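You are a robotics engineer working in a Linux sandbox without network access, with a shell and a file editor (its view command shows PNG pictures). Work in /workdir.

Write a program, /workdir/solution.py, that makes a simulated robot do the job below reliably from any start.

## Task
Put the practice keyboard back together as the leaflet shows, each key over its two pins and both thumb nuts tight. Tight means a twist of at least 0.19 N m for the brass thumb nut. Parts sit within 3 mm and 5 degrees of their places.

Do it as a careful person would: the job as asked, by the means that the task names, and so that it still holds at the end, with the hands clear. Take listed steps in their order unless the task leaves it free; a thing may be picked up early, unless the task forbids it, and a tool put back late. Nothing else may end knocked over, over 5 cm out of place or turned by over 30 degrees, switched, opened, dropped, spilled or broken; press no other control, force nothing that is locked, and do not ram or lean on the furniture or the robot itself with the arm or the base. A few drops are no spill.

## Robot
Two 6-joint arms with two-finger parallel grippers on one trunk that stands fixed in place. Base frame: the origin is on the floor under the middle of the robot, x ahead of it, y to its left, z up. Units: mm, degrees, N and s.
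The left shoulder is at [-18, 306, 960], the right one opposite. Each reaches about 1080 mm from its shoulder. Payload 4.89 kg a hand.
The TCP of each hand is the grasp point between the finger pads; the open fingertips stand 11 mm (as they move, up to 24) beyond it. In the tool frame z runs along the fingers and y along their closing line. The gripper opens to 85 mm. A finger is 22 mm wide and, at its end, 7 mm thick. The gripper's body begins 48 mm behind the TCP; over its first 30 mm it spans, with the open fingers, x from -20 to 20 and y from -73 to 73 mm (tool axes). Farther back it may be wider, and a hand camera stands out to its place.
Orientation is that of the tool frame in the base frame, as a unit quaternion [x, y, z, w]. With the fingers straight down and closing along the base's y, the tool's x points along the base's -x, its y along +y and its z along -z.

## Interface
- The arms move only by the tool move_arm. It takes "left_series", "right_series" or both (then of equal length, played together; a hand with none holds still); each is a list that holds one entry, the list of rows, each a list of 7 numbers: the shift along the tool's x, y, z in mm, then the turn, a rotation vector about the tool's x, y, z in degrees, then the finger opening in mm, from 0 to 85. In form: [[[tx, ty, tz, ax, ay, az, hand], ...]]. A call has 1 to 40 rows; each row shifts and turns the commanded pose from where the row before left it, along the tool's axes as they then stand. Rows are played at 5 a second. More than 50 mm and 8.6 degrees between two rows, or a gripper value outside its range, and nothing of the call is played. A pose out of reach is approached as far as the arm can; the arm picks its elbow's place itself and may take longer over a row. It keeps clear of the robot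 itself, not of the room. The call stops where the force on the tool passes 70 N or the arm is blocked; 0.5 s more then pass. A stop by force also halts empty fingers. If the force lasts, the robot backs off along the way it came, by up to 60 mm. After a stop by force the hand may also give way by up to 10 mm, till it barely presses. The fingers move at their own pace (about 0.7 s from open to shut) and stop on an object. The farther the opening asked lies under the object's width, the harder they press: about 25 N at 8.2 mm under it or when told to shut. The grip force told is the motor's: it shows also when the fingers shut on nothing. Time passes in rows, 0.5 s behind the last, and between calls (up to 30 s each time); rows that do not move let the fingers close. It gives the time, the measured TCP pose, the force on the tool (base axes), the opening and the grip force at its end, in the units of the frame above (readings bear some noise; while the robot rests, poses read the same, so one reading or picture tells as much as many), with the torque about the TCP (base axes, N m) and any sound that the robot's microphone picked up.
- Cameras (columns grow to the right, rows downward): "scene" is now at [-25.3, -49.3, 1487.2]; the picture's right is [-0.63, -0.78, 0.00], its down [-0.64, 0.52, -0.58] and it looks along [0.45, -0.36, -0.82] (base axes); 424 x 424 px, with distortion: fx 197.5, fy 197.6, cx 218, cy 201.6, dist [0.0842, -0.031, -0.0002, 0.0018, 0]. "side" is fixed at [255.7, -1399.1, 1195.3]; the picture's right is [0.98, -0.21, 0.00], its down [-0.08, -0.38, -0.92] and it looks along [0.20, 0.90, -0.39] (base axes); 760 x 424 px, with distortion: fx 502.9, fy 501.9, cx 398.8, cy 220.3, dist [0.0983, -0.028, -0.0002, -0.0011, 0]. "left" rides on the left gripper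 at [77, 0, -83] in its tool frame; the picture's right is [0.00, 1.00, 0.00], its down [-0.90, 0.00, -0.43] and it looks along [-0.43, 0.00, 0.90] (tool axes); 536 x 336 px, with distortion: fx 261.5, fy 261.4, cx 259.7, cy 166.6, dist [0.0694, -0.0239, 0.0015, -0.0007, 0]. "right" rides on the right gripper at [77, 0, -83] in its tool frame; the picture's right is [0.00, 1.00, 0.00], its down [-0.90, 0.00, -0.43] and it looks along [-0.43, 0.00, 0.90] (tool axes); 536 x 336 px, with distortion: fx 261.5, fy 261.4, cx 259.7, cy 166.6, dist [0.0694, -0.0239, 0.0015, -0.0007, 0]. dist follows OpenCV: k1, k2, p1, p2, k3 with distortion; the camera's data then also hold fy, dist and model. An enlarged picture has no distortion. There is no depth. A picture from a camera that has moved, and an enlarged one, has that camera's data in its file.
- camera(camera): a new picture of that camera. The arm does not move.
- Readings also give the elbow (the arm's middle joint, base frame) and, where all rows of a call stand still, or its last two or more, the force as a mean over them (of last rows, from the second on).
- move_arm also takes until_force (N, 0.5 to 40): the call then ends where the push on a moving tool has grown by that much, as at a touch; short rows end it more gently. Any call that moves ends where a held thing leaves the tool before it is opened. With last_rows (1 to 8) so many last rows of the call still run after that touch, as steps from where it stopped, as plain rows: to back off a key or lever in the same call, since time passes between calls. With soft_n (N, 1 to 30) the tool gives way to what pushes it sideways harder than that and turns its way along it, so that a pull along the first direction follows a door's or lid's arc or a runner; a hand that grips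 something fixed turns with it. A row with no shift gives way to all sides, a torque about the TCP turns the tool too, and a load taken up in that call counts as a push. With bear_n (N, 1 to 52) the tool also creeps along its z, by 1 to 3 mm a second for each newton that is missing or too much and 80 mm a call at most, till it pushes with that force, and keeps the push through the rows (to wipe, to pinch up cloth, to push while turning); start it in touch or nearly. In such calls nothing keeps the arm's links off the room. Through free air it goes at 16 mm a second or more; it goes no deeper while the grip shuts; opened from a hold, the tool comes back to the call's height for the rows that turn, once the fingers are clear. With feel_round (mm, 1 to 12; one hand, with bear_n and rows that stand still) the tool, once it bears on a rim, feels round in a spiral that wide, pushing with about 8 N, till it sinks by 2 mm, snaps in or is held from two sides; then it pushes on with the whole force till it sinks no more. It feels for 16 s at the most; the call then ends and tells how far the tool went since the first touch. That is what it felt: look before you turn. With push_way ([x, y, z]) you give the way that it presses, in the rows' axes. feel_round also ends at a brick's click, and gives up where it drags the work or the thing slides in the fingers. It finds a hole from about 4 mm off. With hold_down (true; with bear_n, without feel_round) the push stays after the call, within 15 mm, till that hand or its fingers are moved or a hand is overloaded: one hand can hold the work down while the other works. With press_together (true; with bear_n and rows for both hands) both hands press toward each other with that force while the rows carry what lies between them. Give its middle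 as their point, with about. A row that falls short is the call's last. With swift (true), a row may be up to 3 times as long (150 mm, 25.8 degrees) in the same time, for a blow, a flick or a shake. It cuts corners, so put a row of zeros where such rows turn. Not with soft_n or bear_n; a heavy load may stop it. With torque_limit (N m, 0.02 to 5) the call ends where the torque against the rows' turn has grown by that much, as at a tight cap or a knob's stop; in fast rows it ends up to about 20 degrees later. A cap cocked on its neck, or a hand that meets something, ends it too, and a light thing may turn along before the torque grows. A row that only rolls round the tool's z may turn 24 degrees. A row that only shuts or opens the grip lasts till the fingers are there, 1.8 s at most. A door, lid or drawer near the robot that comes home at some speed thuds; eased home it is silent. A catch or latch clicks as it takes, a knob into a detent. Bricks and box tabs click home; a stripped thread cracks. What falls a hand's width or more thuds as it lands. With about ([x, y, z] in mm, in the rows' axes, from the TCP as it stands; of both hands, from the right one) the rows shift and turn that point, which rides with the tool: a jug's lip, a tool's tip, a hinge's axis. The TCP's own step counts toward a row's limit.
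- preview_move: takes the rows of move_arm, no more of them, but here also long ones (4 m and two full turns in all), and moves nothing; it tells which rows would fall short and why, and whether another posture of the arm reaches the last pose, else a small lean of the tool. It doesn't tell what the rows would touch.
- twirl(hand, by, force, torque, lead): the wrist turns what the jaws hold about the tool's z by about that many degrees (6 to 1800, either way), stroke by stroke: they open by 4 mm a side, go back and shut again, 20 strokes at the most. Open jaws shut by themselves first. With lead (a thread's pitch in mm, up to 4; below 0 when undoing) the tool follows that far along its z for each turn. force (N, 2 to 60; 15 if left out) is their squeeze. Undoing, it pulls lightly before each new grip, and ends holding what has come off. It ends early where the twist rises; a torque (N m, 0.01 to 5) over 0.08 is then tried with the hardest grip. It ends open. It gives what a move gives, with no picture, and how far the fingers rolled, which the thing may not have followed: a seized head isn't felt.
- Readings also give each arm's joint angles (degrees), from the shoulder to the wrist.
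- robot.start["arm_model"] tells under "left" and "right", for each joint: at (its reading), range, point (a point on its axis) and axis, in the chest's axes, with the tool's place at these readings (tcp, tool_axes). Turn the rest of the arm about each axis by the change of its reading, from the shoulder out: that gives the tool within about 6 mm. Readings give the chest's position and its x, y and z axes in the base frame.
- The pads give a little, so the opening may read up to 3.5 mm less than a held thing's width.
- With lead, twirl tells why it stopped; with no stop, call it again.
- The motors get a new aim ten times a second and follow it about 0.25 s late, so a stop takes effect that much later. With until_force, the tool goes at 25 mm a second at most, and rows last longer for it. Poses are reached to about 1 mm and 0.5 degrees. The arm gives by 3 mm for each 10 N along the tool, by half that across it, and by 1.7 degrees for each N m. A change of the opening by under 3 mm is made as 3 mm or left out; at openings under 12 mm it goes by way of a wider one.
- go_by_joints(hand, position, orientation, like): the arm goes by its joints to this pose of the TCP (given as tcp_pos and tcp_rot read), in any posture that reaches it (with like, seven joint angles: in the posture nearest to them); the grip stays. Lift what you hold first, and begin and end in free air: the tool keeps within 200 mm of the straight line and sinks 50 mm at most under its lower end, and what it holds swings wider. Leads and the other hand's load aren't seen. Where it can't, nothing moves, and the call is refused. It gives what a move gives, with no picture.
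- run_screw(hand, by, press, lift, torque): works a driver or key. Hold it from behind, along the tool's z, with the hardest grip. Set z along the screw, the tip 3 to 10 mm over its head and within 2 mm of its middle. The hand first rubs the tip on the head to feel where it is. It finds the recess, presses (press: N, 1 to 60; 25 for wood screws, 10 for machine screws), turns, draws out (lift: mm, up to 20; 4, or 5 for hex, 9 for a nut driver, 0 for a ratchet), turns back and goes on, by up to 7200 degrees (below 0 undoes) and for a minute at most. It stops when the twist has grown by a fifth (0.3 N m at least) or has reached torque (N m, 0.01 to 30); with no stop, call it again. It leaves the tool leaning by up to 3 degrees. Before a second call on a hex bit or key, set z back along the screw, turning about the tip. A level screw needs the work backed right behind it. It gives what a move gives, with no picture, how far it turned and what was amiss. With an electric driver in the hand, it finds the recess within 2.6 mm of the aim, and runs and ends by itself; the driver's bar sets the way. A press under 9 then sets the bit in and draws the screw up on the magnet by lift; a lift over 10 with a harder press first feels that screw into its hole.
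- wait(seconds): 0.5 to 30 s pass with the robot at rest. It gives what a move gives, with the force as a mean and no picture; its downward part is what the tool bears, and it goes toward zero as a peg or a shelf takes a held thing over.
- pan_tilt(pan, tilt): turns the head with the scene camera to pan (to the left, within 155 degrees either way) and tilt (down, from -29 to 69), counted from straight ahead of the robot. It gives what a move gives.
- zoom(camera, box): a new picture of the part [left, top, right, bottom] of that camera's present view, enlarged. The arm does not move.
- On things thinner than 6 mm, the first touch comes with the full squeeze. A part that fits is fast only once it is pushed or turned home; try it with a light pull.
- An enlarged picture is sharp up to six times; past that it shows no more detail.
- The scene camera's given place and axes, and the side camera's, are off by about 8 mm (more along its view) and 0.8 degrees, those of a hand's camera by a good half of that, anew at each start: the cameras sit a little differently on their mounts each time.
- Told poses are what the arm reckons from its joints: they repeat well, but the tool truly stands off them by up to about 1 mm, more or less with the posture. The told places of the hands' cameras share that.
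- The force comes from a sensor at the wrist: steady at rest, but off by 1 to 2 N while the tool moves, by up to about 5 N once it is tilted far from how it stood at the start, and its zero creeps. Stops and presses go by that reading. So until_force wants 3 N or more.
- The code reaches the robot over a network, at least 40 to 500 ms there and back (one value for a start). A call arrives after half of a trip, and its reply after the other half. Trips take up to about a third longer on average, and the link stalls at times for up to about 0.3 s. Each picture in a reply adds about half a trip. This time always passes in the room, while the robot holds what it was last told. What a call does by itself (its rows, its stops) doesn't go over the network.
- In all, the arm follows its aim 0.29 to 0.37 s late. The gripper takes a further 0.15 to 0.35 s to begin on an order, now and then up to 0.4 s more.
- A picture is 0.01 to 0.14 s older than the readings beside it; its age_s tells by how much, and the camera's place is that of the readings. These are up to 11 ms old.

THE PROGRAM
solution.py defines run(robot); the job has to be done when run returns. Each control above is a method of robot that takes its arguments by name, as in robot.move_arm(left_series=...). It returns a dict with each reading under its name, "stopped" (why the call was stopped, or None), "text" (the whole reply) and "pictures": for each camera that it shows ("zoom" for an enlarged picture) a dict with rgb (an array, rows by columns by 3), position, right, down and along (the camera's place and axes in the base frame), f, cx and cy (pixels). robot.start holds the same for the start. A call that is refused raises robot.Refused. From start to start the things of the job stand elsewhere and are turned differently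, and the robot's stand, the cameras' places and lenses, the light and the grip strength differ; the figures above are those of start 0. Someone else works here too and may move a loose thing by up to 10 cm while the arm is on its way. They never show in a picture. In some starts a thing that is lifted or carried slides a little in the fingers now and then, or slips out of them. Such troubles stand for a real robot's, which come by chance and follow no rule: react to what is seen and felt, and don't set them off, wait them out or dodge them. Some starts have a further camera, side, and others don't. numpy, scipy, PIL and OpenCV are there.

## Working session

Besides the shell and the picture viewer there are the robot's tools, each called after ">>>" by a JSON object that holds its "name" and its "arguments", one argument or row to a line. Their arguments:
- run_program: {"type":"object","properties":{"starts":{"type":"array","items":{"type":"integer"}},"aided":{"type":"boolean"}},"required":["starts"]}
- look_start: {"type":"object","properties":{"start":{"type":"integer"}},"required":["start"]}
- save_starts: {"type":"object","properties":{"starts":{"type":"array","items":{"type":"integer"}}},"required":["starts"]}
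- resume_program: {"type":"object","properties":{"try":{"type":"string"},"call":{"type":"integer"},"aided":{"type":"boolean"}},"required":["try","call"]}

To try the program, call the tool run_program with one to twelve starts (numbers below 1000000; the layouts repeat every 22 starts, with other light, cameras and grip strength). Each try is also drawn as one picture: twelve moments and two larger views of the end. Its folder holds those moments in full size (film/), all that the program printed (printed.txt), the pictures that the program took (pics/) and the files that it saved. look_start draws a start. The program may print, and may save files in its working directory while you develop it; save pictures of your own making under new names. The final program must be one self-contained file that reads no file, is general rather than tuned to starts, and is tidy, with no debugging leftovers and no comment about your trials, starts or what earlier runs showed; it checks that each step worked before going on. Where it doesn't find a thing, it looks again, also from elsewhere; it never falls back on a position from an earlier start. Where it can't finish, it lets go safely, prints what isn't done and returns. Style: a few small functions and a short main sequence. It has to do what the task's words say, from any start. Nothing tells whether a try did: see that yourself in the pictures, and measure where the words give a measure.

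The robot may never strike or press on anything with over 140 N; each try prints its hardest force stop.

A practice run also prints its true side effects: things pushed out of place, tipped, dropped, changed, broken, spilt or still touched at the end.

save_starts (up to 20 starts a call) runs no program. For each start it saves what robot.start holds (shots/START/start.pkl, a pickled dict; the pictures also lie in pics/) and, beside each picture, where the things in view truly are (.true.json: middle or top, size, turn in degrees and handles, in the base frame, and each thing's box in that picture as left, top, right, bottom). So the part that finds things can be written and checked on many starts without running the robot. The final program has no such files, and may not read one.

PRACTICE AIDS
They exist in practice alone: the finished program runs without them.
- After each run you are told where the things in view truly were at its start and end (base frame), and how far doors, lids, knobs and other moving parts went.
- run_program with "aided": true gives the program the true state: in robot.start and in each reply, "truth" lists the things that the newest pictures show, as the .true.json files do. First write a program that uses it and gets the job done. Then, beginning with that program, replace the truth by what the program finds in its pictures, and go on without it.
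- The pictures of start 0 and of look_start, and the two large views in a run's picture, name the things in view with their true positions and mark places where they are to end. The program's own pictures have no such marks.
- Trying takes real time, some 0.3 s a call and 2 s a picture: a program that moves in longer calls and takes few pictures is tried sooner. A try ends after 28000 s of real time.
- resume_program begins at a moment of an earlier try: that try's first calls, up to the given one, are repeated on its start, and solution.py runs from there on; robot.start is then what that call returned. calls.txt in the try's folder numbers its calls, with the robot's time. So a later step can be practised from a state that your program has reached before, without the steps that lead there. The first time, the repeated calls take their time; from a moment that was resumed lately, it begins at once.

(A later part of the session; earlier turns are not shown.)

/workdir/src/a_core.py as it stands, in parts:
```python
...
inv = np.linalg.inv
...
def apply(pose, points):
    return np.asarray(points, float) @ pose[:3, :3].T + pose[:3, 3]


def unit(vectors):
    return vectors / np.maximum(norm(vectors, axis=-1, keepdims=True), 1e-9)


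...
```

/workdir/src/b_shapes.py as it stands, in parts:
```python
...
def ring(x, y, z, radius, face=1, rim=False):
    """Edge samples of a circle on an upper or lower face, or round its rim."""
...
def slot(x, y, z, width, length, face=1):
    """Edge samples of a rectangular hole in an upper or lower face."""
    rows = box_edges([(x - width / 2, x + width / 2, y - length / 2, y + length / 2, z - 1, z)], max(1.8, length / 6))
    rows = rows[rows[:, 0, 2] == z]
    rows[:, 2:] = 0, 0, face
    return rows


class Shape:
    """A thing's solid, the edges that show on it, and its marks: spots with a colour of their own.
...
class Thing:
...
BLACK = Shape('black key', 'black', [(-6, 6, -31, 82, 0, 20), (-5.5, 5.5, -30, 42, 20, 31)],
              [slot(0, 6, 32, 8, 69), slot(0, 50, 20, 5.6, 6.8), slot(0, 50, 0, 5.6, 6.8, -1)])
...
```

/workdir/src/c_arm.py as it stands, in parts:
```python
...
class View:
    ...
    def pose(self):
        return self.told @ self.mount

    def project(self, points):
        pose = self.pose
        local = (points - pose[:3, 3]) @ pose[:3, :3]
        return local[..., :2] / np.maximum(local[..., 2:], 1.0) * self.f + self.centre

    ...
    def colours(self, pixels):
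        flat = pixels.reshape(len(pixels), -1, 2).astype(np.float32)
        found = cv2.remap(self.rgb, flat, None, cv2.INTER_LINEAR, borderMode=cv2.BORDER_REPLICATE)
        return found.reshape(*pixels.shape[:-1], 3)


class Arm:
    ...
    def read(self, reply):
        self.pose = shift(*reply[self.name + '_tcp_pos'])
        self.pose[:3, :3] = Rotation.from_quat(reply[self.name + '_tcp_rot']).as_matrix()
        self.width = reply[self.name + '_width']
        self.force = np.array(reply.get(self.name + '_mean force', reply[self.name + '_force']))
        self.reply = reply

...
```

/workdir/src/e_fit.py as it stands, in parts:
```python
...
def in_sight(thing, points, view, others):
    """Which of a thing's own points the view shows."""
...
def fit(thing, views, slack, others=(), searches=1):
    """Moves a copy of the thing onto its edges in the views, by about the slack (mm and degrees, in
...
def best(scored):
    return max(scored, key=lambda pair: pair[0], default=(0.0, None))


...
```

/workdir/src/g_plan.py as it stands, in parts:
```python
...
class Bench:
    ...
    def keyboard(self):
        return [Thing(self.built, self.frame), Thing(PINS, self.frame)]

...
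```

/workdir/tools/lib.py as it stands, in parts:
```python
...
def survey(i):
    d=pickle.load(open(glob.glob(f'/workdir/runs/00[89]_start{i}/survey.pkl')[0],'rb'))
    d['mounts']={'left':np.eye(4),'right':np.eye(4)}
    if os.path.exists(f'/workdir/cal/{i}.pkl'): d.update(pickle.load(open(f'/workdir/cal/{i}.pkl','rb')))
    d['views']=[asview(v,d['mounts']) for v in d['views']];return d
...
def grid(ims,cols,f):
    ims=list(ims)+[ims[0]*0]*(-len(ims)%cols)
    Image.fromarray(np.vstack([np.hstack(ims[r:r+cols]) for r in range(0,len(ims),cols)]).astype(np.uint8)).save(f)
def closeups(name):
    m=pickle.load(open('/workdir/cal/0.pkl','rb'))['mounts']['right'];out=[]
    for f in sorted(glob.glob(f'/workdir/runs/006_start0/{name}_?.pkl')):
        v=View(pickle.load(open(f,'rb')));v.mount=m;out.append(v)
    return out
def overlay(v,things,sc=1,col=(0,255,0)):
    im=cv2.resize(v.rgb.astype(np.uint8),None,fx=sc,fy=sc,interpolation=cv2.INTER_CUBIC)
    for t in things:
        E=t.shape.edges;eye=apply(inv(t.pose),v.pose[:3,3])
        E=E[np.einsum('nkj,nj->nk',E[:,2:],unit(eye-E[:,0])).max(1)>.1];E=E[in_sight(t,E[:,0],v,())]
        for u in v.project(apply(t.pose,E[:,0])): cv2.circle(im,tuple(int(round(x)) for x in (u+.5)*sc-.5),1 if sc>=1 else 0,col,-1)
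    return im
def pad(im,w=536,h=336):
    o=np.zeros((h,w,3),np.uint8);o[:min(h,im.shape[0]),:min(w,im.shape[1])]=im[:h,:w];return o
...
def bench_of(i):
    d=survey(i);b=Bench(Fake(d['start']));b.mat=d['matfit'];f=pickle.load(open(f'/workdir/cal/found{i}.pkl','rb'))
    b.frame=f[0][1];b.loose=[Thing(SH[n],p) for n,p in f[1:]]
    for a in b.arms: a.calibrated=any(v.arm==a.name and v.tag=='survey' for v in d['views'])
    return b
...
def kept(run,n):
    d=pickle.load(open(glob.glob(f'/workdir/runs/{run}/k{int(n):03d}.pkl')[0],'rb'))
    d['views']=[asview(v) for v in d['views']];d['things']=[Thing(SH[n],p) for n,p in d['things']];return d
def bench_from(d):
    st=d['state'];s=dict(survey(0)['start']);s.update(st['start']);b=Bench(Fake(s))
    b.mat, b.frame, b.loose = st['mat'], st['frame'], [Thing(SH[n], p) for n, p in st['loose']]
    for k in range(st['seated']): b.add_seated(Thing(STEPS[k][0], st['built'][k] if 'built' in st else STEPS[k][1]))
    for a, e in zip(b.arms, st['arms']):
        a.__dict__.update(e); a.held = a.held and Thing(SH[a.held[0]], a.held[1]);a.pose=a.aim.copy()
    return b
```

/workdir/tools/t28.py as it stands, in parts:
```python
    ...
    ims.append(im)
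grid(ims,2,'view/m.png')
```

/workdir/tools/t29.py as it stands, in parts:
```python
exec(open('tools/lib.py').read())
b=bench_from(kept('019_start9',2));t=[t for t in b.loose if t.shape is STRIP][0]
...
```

```bash
cd /workdir; export OMP_NUM_THREADS=1; grep -A400 "STEP 11" runs/021_start45/log.txt | grep "seated\|close \|stock\|lowered" | cut -c1-125 | head -24; echo; grep -A400 "STEP 10" runs/021_start47/log.txt | grep "seated\|close \|stock\|lowered" | cut -c1-125 | head -10; echo;  grep -A400 "STEP 9" runs/021_start56/log.txt | grep "seated" | cut -c1-125 | head -6
```

```text
[331|620|854] close 0.64 black key [-0.83 -0.57  1.58 -0.05  0.52 -0.02] at [ 372. -107.   16.] 0 #80
[343|646|887] lowered 2.8 drop 0.5 [ 1.1  2.  -0.4]
[349|655|897] seated 0.49 [ 1.42  0.47 -0.83 -0.31 -1.52  0.28] [1.57 0.66 1.44] #84
[353|660|901] close 0.6 black key [ 0.    0.96 -0.28  1.69  1.18  0.93] at [  6. -68.  46.] 0 #85
[373|686|936] lowered -22.2 drop 0.5 [-0.6  0.1 -1. ]
[382|696|952] lowered -25.1 drop 0.5 [-0.6  0.3  0.5]
[391|708|976] lowered 2.1 drop 0.5 [-0.2  0.4  1. ]
[397|716|985] seated 0.5 [ 1.45  1.05 -0.92 -0.13 -1.94  0.53] [1.74 1.17 1.33] #101
[401|721|990] close 0.62 black key [-0.18  0.45 -0.32  1.75  1.31  1.1 ] at [  6. -68.  46.] 0 #102
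[417|746|1034] lowered 1.9 drop 0.5 [ 1.   2.8 -0.1]
[423|755|1045] seated 0.55 [ 0.71  0.04 -0.42 -0.79 -1.15 -0.01] [0.74 0.47 1.68] #108
[427|760|1050] close 0.63 black key [ 0.67  0.42 -0.48  1.16  0.67  0.44] at [  7. -68.  46.] 0 #109
[441|782|1089] lowered 2.1 drop 0.5 [1.6 1.5 0.3]
[447|791|1101] seated 0.5 [ 0.68  0.09 -0.51 -1.4  -0.62 -0.37] [1.21 0.89 2.59] #114
[451|796|1107] close 0.66 black key [ 0.03 -0.24 -0.81  0.17  2.14 -0.07] at [  7. -67.  45.] 0 #115
[463|815|1136] lowered -18.9 drop 0.5 [ 3.7  1.3 -1.9]
[468|823|1157] lowered 1.4 drop 0.5 [2.1 3.  0.5]
[474|832|1168] seated 0.48 [ 0.28 -0.4   0.05 -1.23 -0.22 -0.19] [0.56 0.44 1.74] #121
[478|837|1173] close 0.59 black key [ 3.38  0.11 -1.62 -0.41 -2.27 -0.73] at [  7. -66.  45.] 0 #122
[492|860|1212] lowered 2.2 drop 0.5 [ 1.5  3.5 -0.1]
[498|868|1222] seated 0.52 [ 0.68 -0.53 -0.36  1.43 -1.08  0.2 ] [0.8  1.34 1.8 ] #127
[502|873|1227] close 0.63 black key [ 0.62  0.84 -0.61 -0.16  0.67  0.61] at [  7. -68.  46.] 0 #128
[514|892|1253] lowered -23.0 drop 0.5 [-0.1 -0.4  0.1]
[517|896|1260] lowered -22.2 drop 0.5 [-0.4  0.2  0.6]

[392|704|871] close 0.67 black key [ 0.72 -0.49  0.9   0.15 -1.52 -0.31] at [203. -71.  15.] 0 #95
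[404|728|898] lowered 3.3 drop 0.5 [ 0.1 -0.9  0.3]
[410|739|909] seated 0.59 [-0.33  0.91 -2.4   0.38  1.31  0.17] [0.57 0.93 2.75] #99
[414|744|913] close 0.63 black key [ 0.35  0.44  0.69 -0.71 -0.67 -0.42] at [-62. 109.  45.] 0 #100
[434|774|957] lowered 3.1 drop 0.5 [-0.3  0.   2.2]
[440|786|968] seated 0.59 [ 0.87  0.99 -2.15  0.66 -0.11  0.58] [1.18 1.05 2.52] #108
[444|791|973] close 0.58 black key [ 1.92 -0.14  1.1  -0.35 -4.28  0.17] at [-61. 108.  46.] 0 #109
[455|834|1048] stock 18 sought 1 #110
[459|844|1056] close 0.68 black key [-0.03  0.35  0.3   0.61  1.82  0.11] at [ 324. -106.   15.] 0 #111
[471|865|1083] lowered -25.2 drop 0.5 [0.  0.2 1.7]

[315|667|828] seated 0.62 [-0.6   0.29 -2.2   0.26 -1.5  -0.13] [1.48 0.3  2.51] #66
[337|702|874] seated 0.61 [-0.18 -0.23 -0.33 -1.23  0.92  0.39] [0.74 0.48 2.19] #71
[361|749|927] seated 0.57 [ 0.3  -1.35  0.36 -1.38  1.72  0.7 ] [1.61 1.45 1.8 ] #78
[462|929|1361] seated 0.59 [-0.1   0.11 -0.59 -1.    0.67 -0.14] [0.36 0.67 2.11] #113
[547|1092|1719] seated 0.61 [-0.21 -0.27 -0.91 -0.19  1.13  0.  ] [0.41 0.27 1.31] #141
[573|1133|1767] seated 0.65 [ 0.12  0.25 -1.65 -0.06  0.19  0.01] [0.22 0.28 1.76] #149
```

```bash
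cd /workdir; export OMP_NUM_THREADS=1; cat > tools/crop.py <<'EOF'
exec(open('tools/lib.py').read())
# crop.py RUN cols size gamma start:n[:view] ... : crops round the kept thing, with and without overlay if size<0
ims=[];S=abs(int(sys.argv[3]));g=float(sys.argv[4])
for a in sys.argv[5:]:
    run,n,*k=a.split(':');d=kept(sys.argv[1]+'_start'+run,n);v=d['views'][int(k[0]) if k else 0];t=d['things'][0];b=bench_from(d)
    p=v.project(t.corners).clip(0,v.size);c=(p.min(0)+p.max(0))/2;h=np.ptp(p,axis=0).max()*.56;sc=S/2/h
    M=np.array([[sc,0,-(c[0]-h)*sc],[0,sc,-(c[1]-h)*sc]])
    im=cv2.warpAffine((255*(v.rgb/255)**g).astype(np.uint8),M,(S,S),flags=cv2.INTER_CUBIC)
    if int(sys.argv[3])<0: ims.append(im.copy())
    E=t.shape.edges;eye=apply(inv(t.pose),v.pose[:3,3]);E=E[np.einsum('nkj,nj->nk',E[:,2:],unit(eye-E[:,0])).max(1)>.1];E=E[in_sight(t,E[:,0],v,b.keyboard())]
    for u in v.project(apply(t.pose,E[:,0])): cv2.circle(im,tuple(int(round(x)) for x in M@[*u,1]),1,(0,255,0),-1)
    cv2.putText(im,a,(5,20),0,.6,(255,0,0),2);ims.append(im)
grid(ims,int(sys.argv[2]),'view/m.png')
EOF
python tools/crop.py 021 4 400 .7 45:84:0 45:84:1 47:99:0 47:99:1 56:78:0 56:78:1 45:83 56:77
```

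```text
(no output)
```

View /workdir/view/m.png

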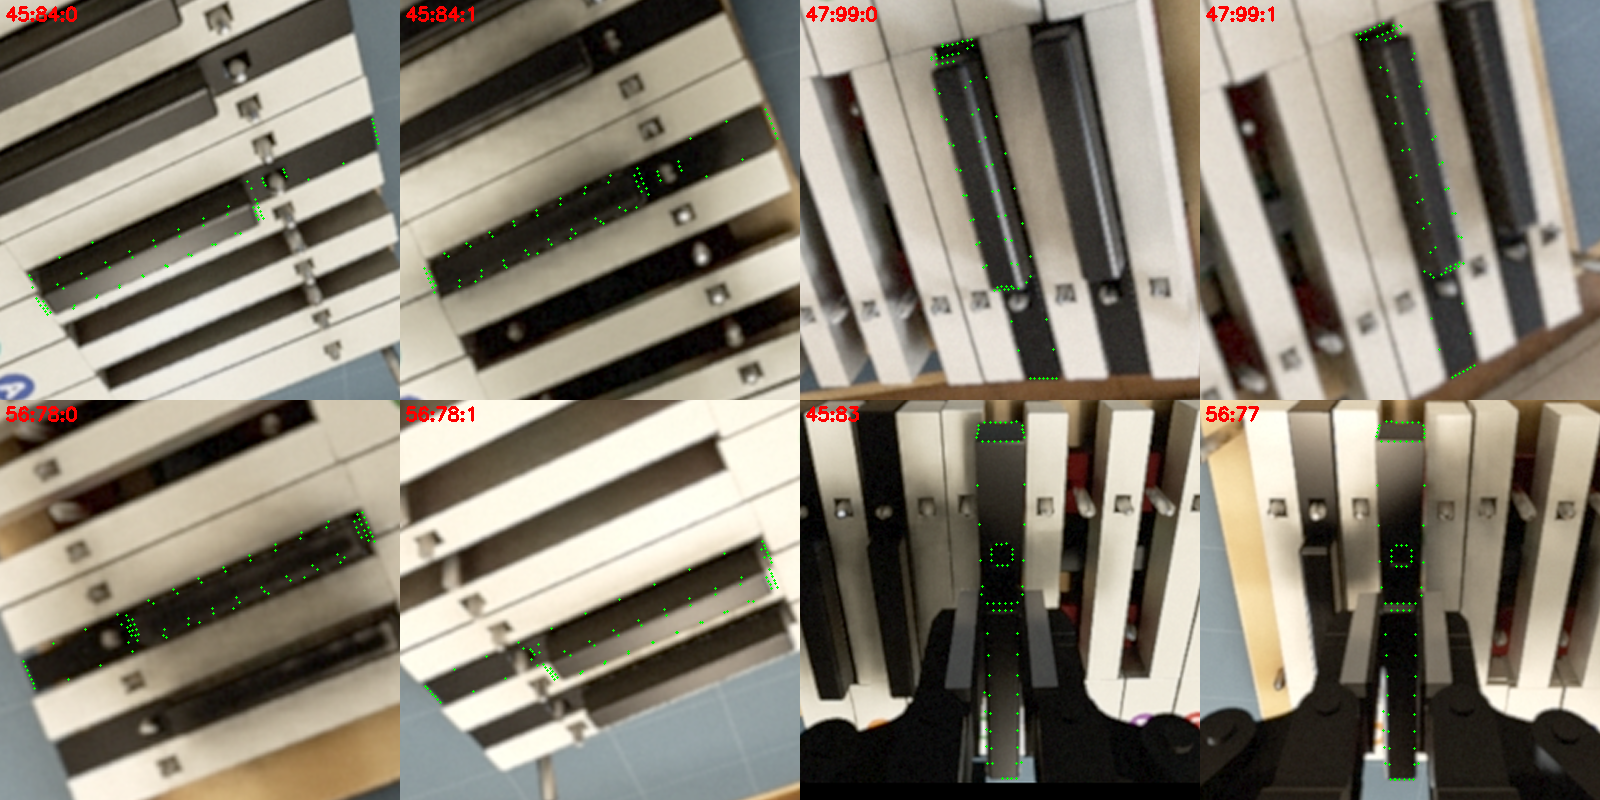

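```bash
cd /workdir; export OMP_NUM_THREADS=1; ls runs/006_start0/*.pkl | xargs -n1 basename | tr '\n' ' '; grep -A12 "STEP 13" runs/021_start61/log.txt | cut -c1-140; grep -A30 "STEP 13" runs/019_start17/log.txt | grep "#" | cut -c1-120 | head -8
```

```text
A_0.pkl A_1.pkl B_0.pkl B_1.pkl C2_0.pkl C2_1.pkl C_0.pkl C_1.pkl C_2.pkl C_3.pkl D_0.pkl D_1.pkl E_0.pkl E_1.pkl E_2.pkl E_3.pkl F_0.pkl F_1.pkl G_0.pkl G_1.pkl black_0.pkl black_1.pkl black_2.pkl black_3.pkl black_4.pkl black_5.pkl cheek_0.pkl cheek_1.pkl cheek_2.pkl cheek_3.pkl det03_0.pkl det03_1.pkl det03_2.pkl det03_3.pkl det03_4.pkl det06_0.pkl det06_1.pkl det06_2.pkl det06_3.pkl det06_4.pkl det09_0.pkl det09_1.pkl det09_2.pkl det09_3.pkl det09_4.pkl frame00.pkl frame01.pkl frame02.pkl frame03.pkl frame04.pkl frame05.pkl frame06.pkl frame07.pkl frame08.pkl frame09.pkl frame10.pkl nut_0.pkl nut_1.pkl nut_2.pkl nut_3.pkl rail_0.pkl rail_1.pkl rail_2.pkl rail_3.pkl strip_0.pkl strip_1.pkl strip_2.pkl strip_3.pkl [350|630|813] === STEP 13 black key #94
[354|636|819] close 0.7 black key [ 0.41 -0.51  0.33  0.5   0.22 -0.89] at [472. -34.  -3.] -90 #95
[357|642|823] pregrasp right (0, 9, 0, 0, -90, 0) 14 0.72 [0.71 0.11 0.2  0.05 0.03 0.15] #96
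[359|645|825]    down [-0.53  0.38  0.09  0.28  0.01  0.08]
[360|647|827]    closed 31.9 [ 0.14  0.33 -0.1 ]
[364|654|837]    held 0.7 0.7 [-0.31  0.21 -0.52  0.24 -0.    0.07] #97
[366|662|847] TROUBLE the left arm was short of its goal [array([-154.58, -101.25,  127.19])]
[370|668|853] TROUBLE the left arm was short of its goal [array([-154.58, -101.24,  130.09])]
[373|672|858] TROUBLE the left arm was short of its goal [array([-154.58, -101.34,  129.99])]
[376|676|864] TROUBLE the left arm was short of its goal [array([-154.58, -101.34,  129.99])]
[379|680|868] TROUBLE the left arm was short of its goal [array([-154.68, -101.34,  129.99])]
[382|684|873] TROUBLE the left arm was short of its goal [array([-154.58, -101.34,  129.99])]
[385|688|878] TROUBLE the left arm was short of its goal [array([-154.68, -101.34,  129.99])]
[383|654|779] === STEP 13 black key #102
[387|660|785] close 0.64 [-1.36 -0.09 -0.48 -0.71  1.51  1.42] at [472. -34.  -1.] -90 #103
[390|665|790] pregrasp right (0, 9, 0, 0, -90, 0) 14 0.76 [ 1.69  0.27  0.39 -0.02  0.   -0.32] #104
[397|679|809]    held 0.73 0.7 [-0.44 -0.35 -0.68  0.42 -0.01 -0.14] #105
[420|742|896] close 0.73 [ 1.13 -0.07  0.36 -0.17  0.43  0.23] at [-380.  -79.   16.] 0 #106
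[423|748|902] pregrasp right (30, 9, 180, 0, 0, 0) 14 0.67 [-0.03 -1.53 -1.23  0.48  0.05  0.02] #107
[429|759|917]    held 0.69 0.7 [ 0.08 -0.39  0.09 -0.13 -0.04 -0.13] #108
[431|761|921]    held 0.68 0.69 [-0.14 -0.04  0.04 -0.06 -0.01 -0.15] #109
```

```bash
cd /workdir; export OMP_NUM_THREADS=1; cat > tools/t31.py <<'EOF'
exec(open('tools/lib.py').read())
# orthographic rectifications of the black key's side and top
def rect(v,T,o,a,b,ra,rb,res=.1,g=.55):
    A,B=np.meshgrid(np.arange(*ra,res),np.arange(*rb,res)[::-1]);P=apply(T,np.array(o)+A[...,None]*a+B[...,None]*b)
    im=(255*(v.colours(v.project(P))/255)**g).astype(np.uint8)
    for y in range(-40,91,10):
        for z in ((0,20,32) if b[2] else (-6,6)): cv2.circle(im,(int((y-ra[0])/res),int((rb[1]-z)/res)),2,(0,255,0),-1)
    return im
ims=[]
for run,n,k in(('021_start61',96,0),('019_start17',103,0)):
    d=kept(run,n);ims.append(rect(d['views'][k],d['things'][0].pose,(-6,0,0),np.array((0,1,0)),np.array((0,0,1)),(-45,95),(-5,38)))
V=closeups('black');tr=[x for x in survey(0)['truth'] if x['name']=='black key'];b=bench_of(0)
s,t=best(fit(t,V,(3,3,3,1,1,1),searches=2) for t in b.loose if t.shape is BLACK);print(s)
for v in V: print(apply(inv(t.pose),v.pose[:3,3]).round())
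Image.fromarray(np.vstack(ims+[np.hstack([pad(cv2.resize((255*(v.rgb/255)**.55).astype(np.uint8),None,fx=.87,fy=.87),466+2*(k==0),292) for k,v in enumerate(V[r:r+3])]) for r in(0,3)])).save('view/m.png')
EOF
python tools/t31.py
```

```text
0.7600314841733739
[ 80.  30. 236.]
[-14.  20. 229.]
[-35. -53. 204.]
[ 45. -37. 228.]
[140. -69. 193.]
[209.  10. 168.]
```

View /workdir/view/m.png

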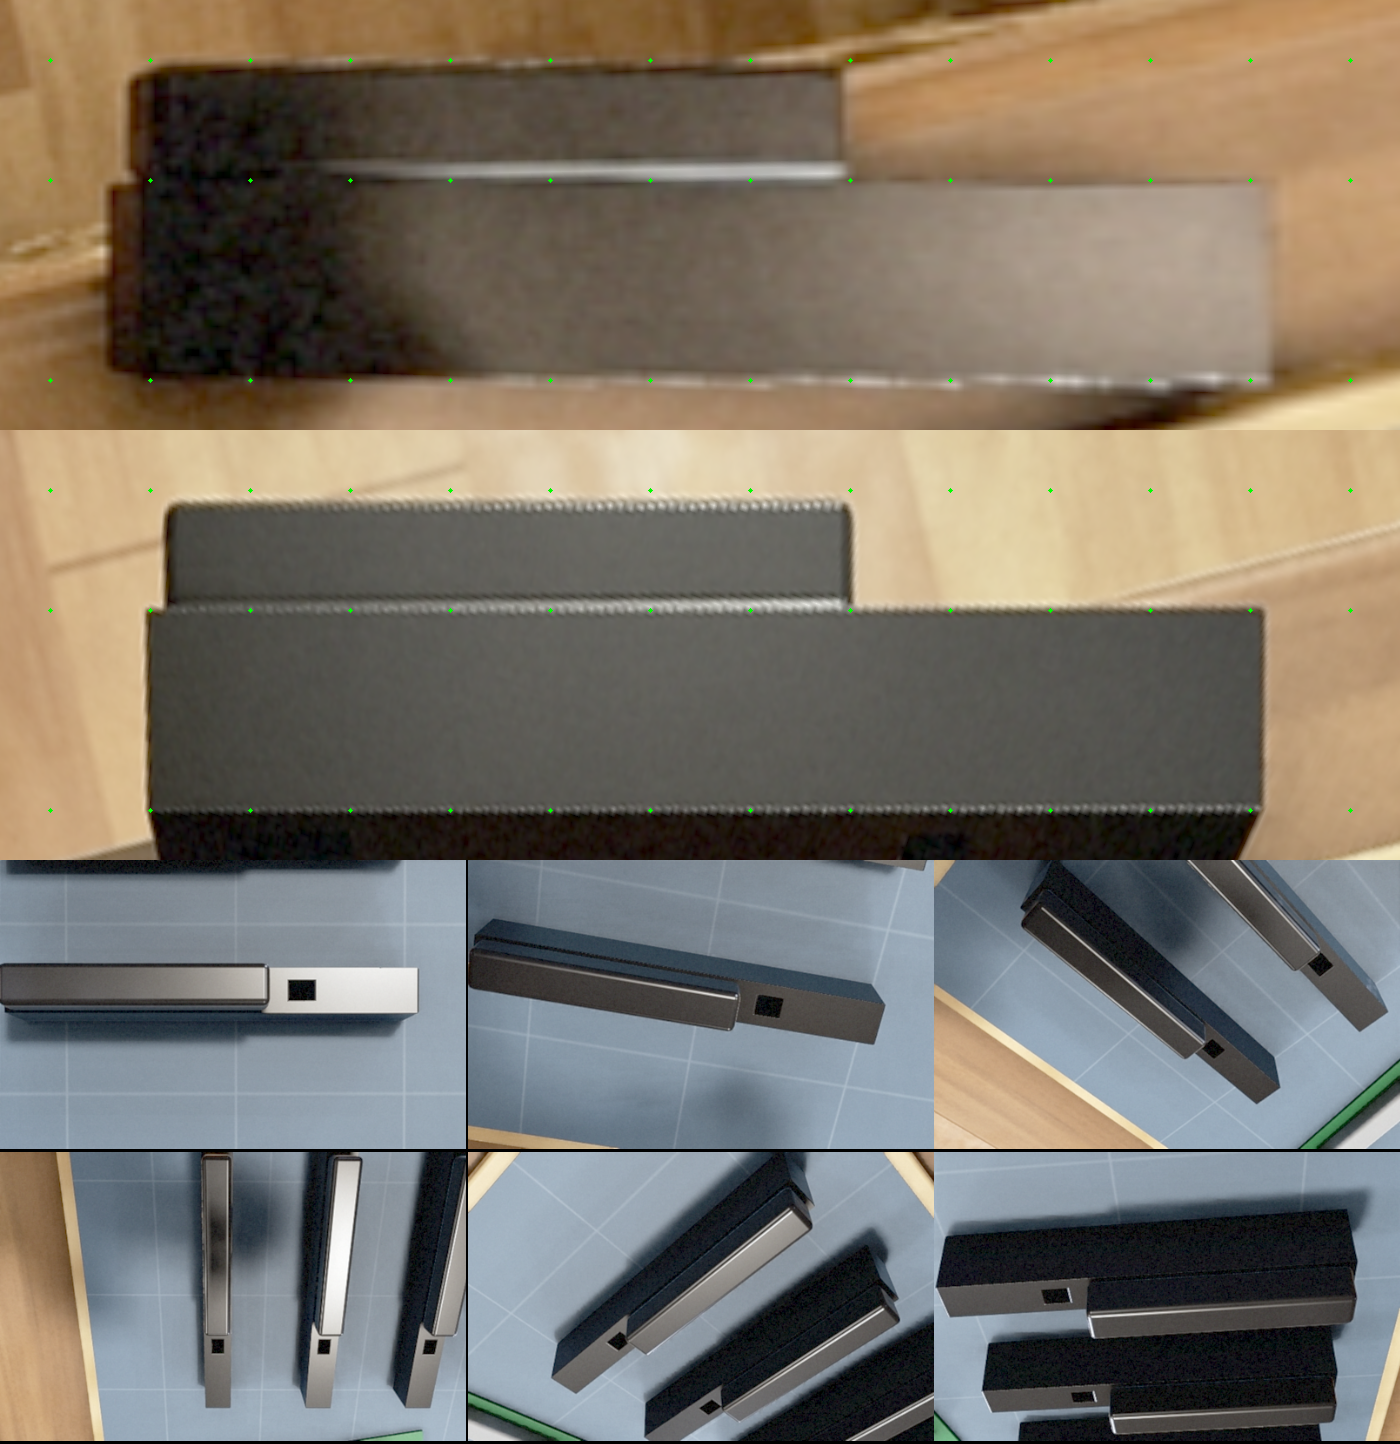

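```bash
cd /workdir; export OMP_NUM_THREADS=1; cat > tools/t32.py <<'EOF'
exec(open('tools/lib.py').read())
import re
def samples(word,name,per=3,run='021'):
    D=[]
    for f in sorted(glob.glob(f'runs/{run}*/log.txt')):
        ns=[l.split('#')[-1] for l in open(f) if f'] {word} ' in l and name in l and float(l.split()[2])>.6]
        D+=[kept(f.split('/')[1],n) for n in ns[:per]]
    return D
def tune(make,p,D):
    def sc(p): S=make(**p);return np.mean([fit(Thing(S,d['things'][0].pose),d['views'],(1,1,1,1,2,1),searches=0)[0] for d in D])
    cur=sc(p);print(round(cur,3))
    for st in (1,.5,.25):
        for k in p:
            for sg in(1,-1):
                while True:
                    q=dict(p);q[k]+=sg*st;s=sc(q)
                    if s<=cur+.0005: break
                    p,cur=q,s
        print(round(cur,3),p)
if __name__=='__main__':
    D=samples('close','black',2)
    tune(lambda w,y0,y1,cw,c0,c1,cz,tw,t0,t1,tz,hy:Shape('b','black',[(-w,w,y0,y1,0,20),(-cw,cw,c0,c1,20,cz)],[slot(0,(t0+t1)/2,tz,2*tw,t1-t0),slot(0,hy,20,5.6,6.8)]),
         dict(w=6,y0=-30.5,y1=82,cw=5.5,c0=-28.5,c1=40.5,cz=31,tw=4,t0=-27.5,t1=39.5,tz=32,hy=50),D)
    tune(lambda w,y0,y1,cw,c0,c1,cz,hy:Shape('b','black',[(-w,w,y0,y1,0,20),(-cw,cw,c0,c1,20,cz)],[slot(0,hy,20,5.6,6.8)]),
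         dict(w=6,y0=-30.5,y1=82,cw=5.5,c0=-28.5,c1=40.5,cz=31,hy=50),D)
EOF
timeout 500 python tools/t32.py
```

```text
0.734
0.767 {'w': 6, 'y0': -30.5, 'y1': 82, 'cw': 4.5, 'c0': -28.5, 'c1': 40.5, 'cz': 31, 'tw': 4, 't0': -28.5, 't1': 40.5, 'tz': 32, 'hy': 50}
0.778 {'w': 6, 'y0': -30.0, 'y1': 82, 'cw': 4.5, 'c0': -28.5, 'c1': 41.0, 'cz': 31, 'tw': 4, 't0': -28.5, 't1': 40.5, 'tz': 32, 'hy': 50.5}
0.778 {'w': 6, 'y0': -30.0, 'y1': 82, 'cw': 4.5, 'c0': -28.5, 'c1': 41.0, 'cz': 31, 'tw': 4, 't0': -28.5, 't1': 40.5, 'tz': 32, 'hy': 50.5}
0.717
0.753 {'w': 6, 'y0': -30.5, 'y1': 82, 'cw': 4.5, 'c0': -28.5, 'c1': 40.5, 'cz': 31, 'hy': 50}
0.763 {'w': 6, 'y0': -30.0, 'y1': 82, 'cw': 4.5, 'c0': -28.5, 'c1': 40.5, 'cz': 31, 'hy': 50.5}
0.767 {'w': 6, 'y0': -30.0, 'y1': 82, 'cw': 4.5, 'c0': -28.5, 'c1': 40.75, 'cz': 31, 'hy': 50.25}
```

```bash
cd /workdir; export OMP_NUM_THREADS=1; cat > tools/t33.py <<'EOF'
__name__='x';exec(open('tools/t32.py').read())
for nm,off,tail in(('red',-4.7,13.1),('yellow',4.7,13.1),('green',-5.04,12.43),('blue',1.68,12.43)):
    D=samples('close',f' {nm} dot',1);D=[d for d in D if d['things'][0].shape.name.startswith(nm)]
    tune(lambda w,y0,y1,y2,a,b,h,dy,dr,hy:Shape('b','white',[(-w,w,y0,y1,0,h),(a,b,y1,y2,0,h)],[ring(0,dy,h,dr),slot(off,hy,h,5.5,6.4)]),
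         dict(w=11.25,y0=-78,y1=-32,y2=82,a=round(off-tail/2,2),b=round(off+tail/2,2),h=20,dy=-60,dr=7.75,hy=50),D)
tune(lambda w,y0,y1,h,hy,r:Shape('b','w',[(-w,w,y0,y1,0,h)],[ring(0,hy,h,r)]),dict(w=11,y0=-78,y1=82,h=34,hy=71.5,r=3.7),samples('close','cheek',2))
tune(lambda w,y1,h,hy,r:Shape('b','w',[(-w,w,-y1,y1,0,h)],[ring(0,y,h,r) for y in(-hy,hy)]),dict(w=11,y1=117,h=12,hy=106,r=3.7),samples('close','rail',2))
EOF
timeout 550 python tools/t33.py | awk 'NR%4==1||NR%4==0'; grep -h -A8 "STEP 9 " runs/021*/log.txt | grep closed | awk '{printf "%s ",$3}'
```

```text
0.781
0.832 {'w': 11.5, 'y0': -78.25, 'y1': -32, 'y2': 82.25, 'a': -11.75, 'b': 2.1, 'h': 19.25, 'dy': -60, 'dr': 7.5, 'hy': 50}
0.831
0.848 {'w': 11.25, 'y0': -78, 'y1': -32, 'y2': 82, 'a': -2.1, 'b': 11.25, 'h': 19.75, 'dy': -60, 'dr': 7.5, 'hy': 50}
0.783
0.818 {'w': 11.5, 'y0': -78.25, 'y1': -32, 'y2': 82, 'a': -11.75, 'b': 1.42, 'h': 19.25, 'dy': -60, 'dr': 7.5, 'hy': 50}
0.844
0.877 {'w': 11.25, 'y0': -78.25, 'y1': -32, 'y2': 82, 'a': -4.79, 'b': 8.14, 'h': 19.75, 'dy': -60, 'dr': 7.5, 'hy': 50}
0.808
0.825 {'w': 11, 'y0': -77.5, 'y1': 82.25, 'h': 34, 'hy': 71.5, 'r': 3.45}
0.755
0.809 {'w': 11, 'y1': 116.75, 'h': 11, 'hy': 106, 'r': 3.45}
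11.2 11.2 11.2 10.8 10.9 11.2 11.2 10.8 10.8 10.7 
```

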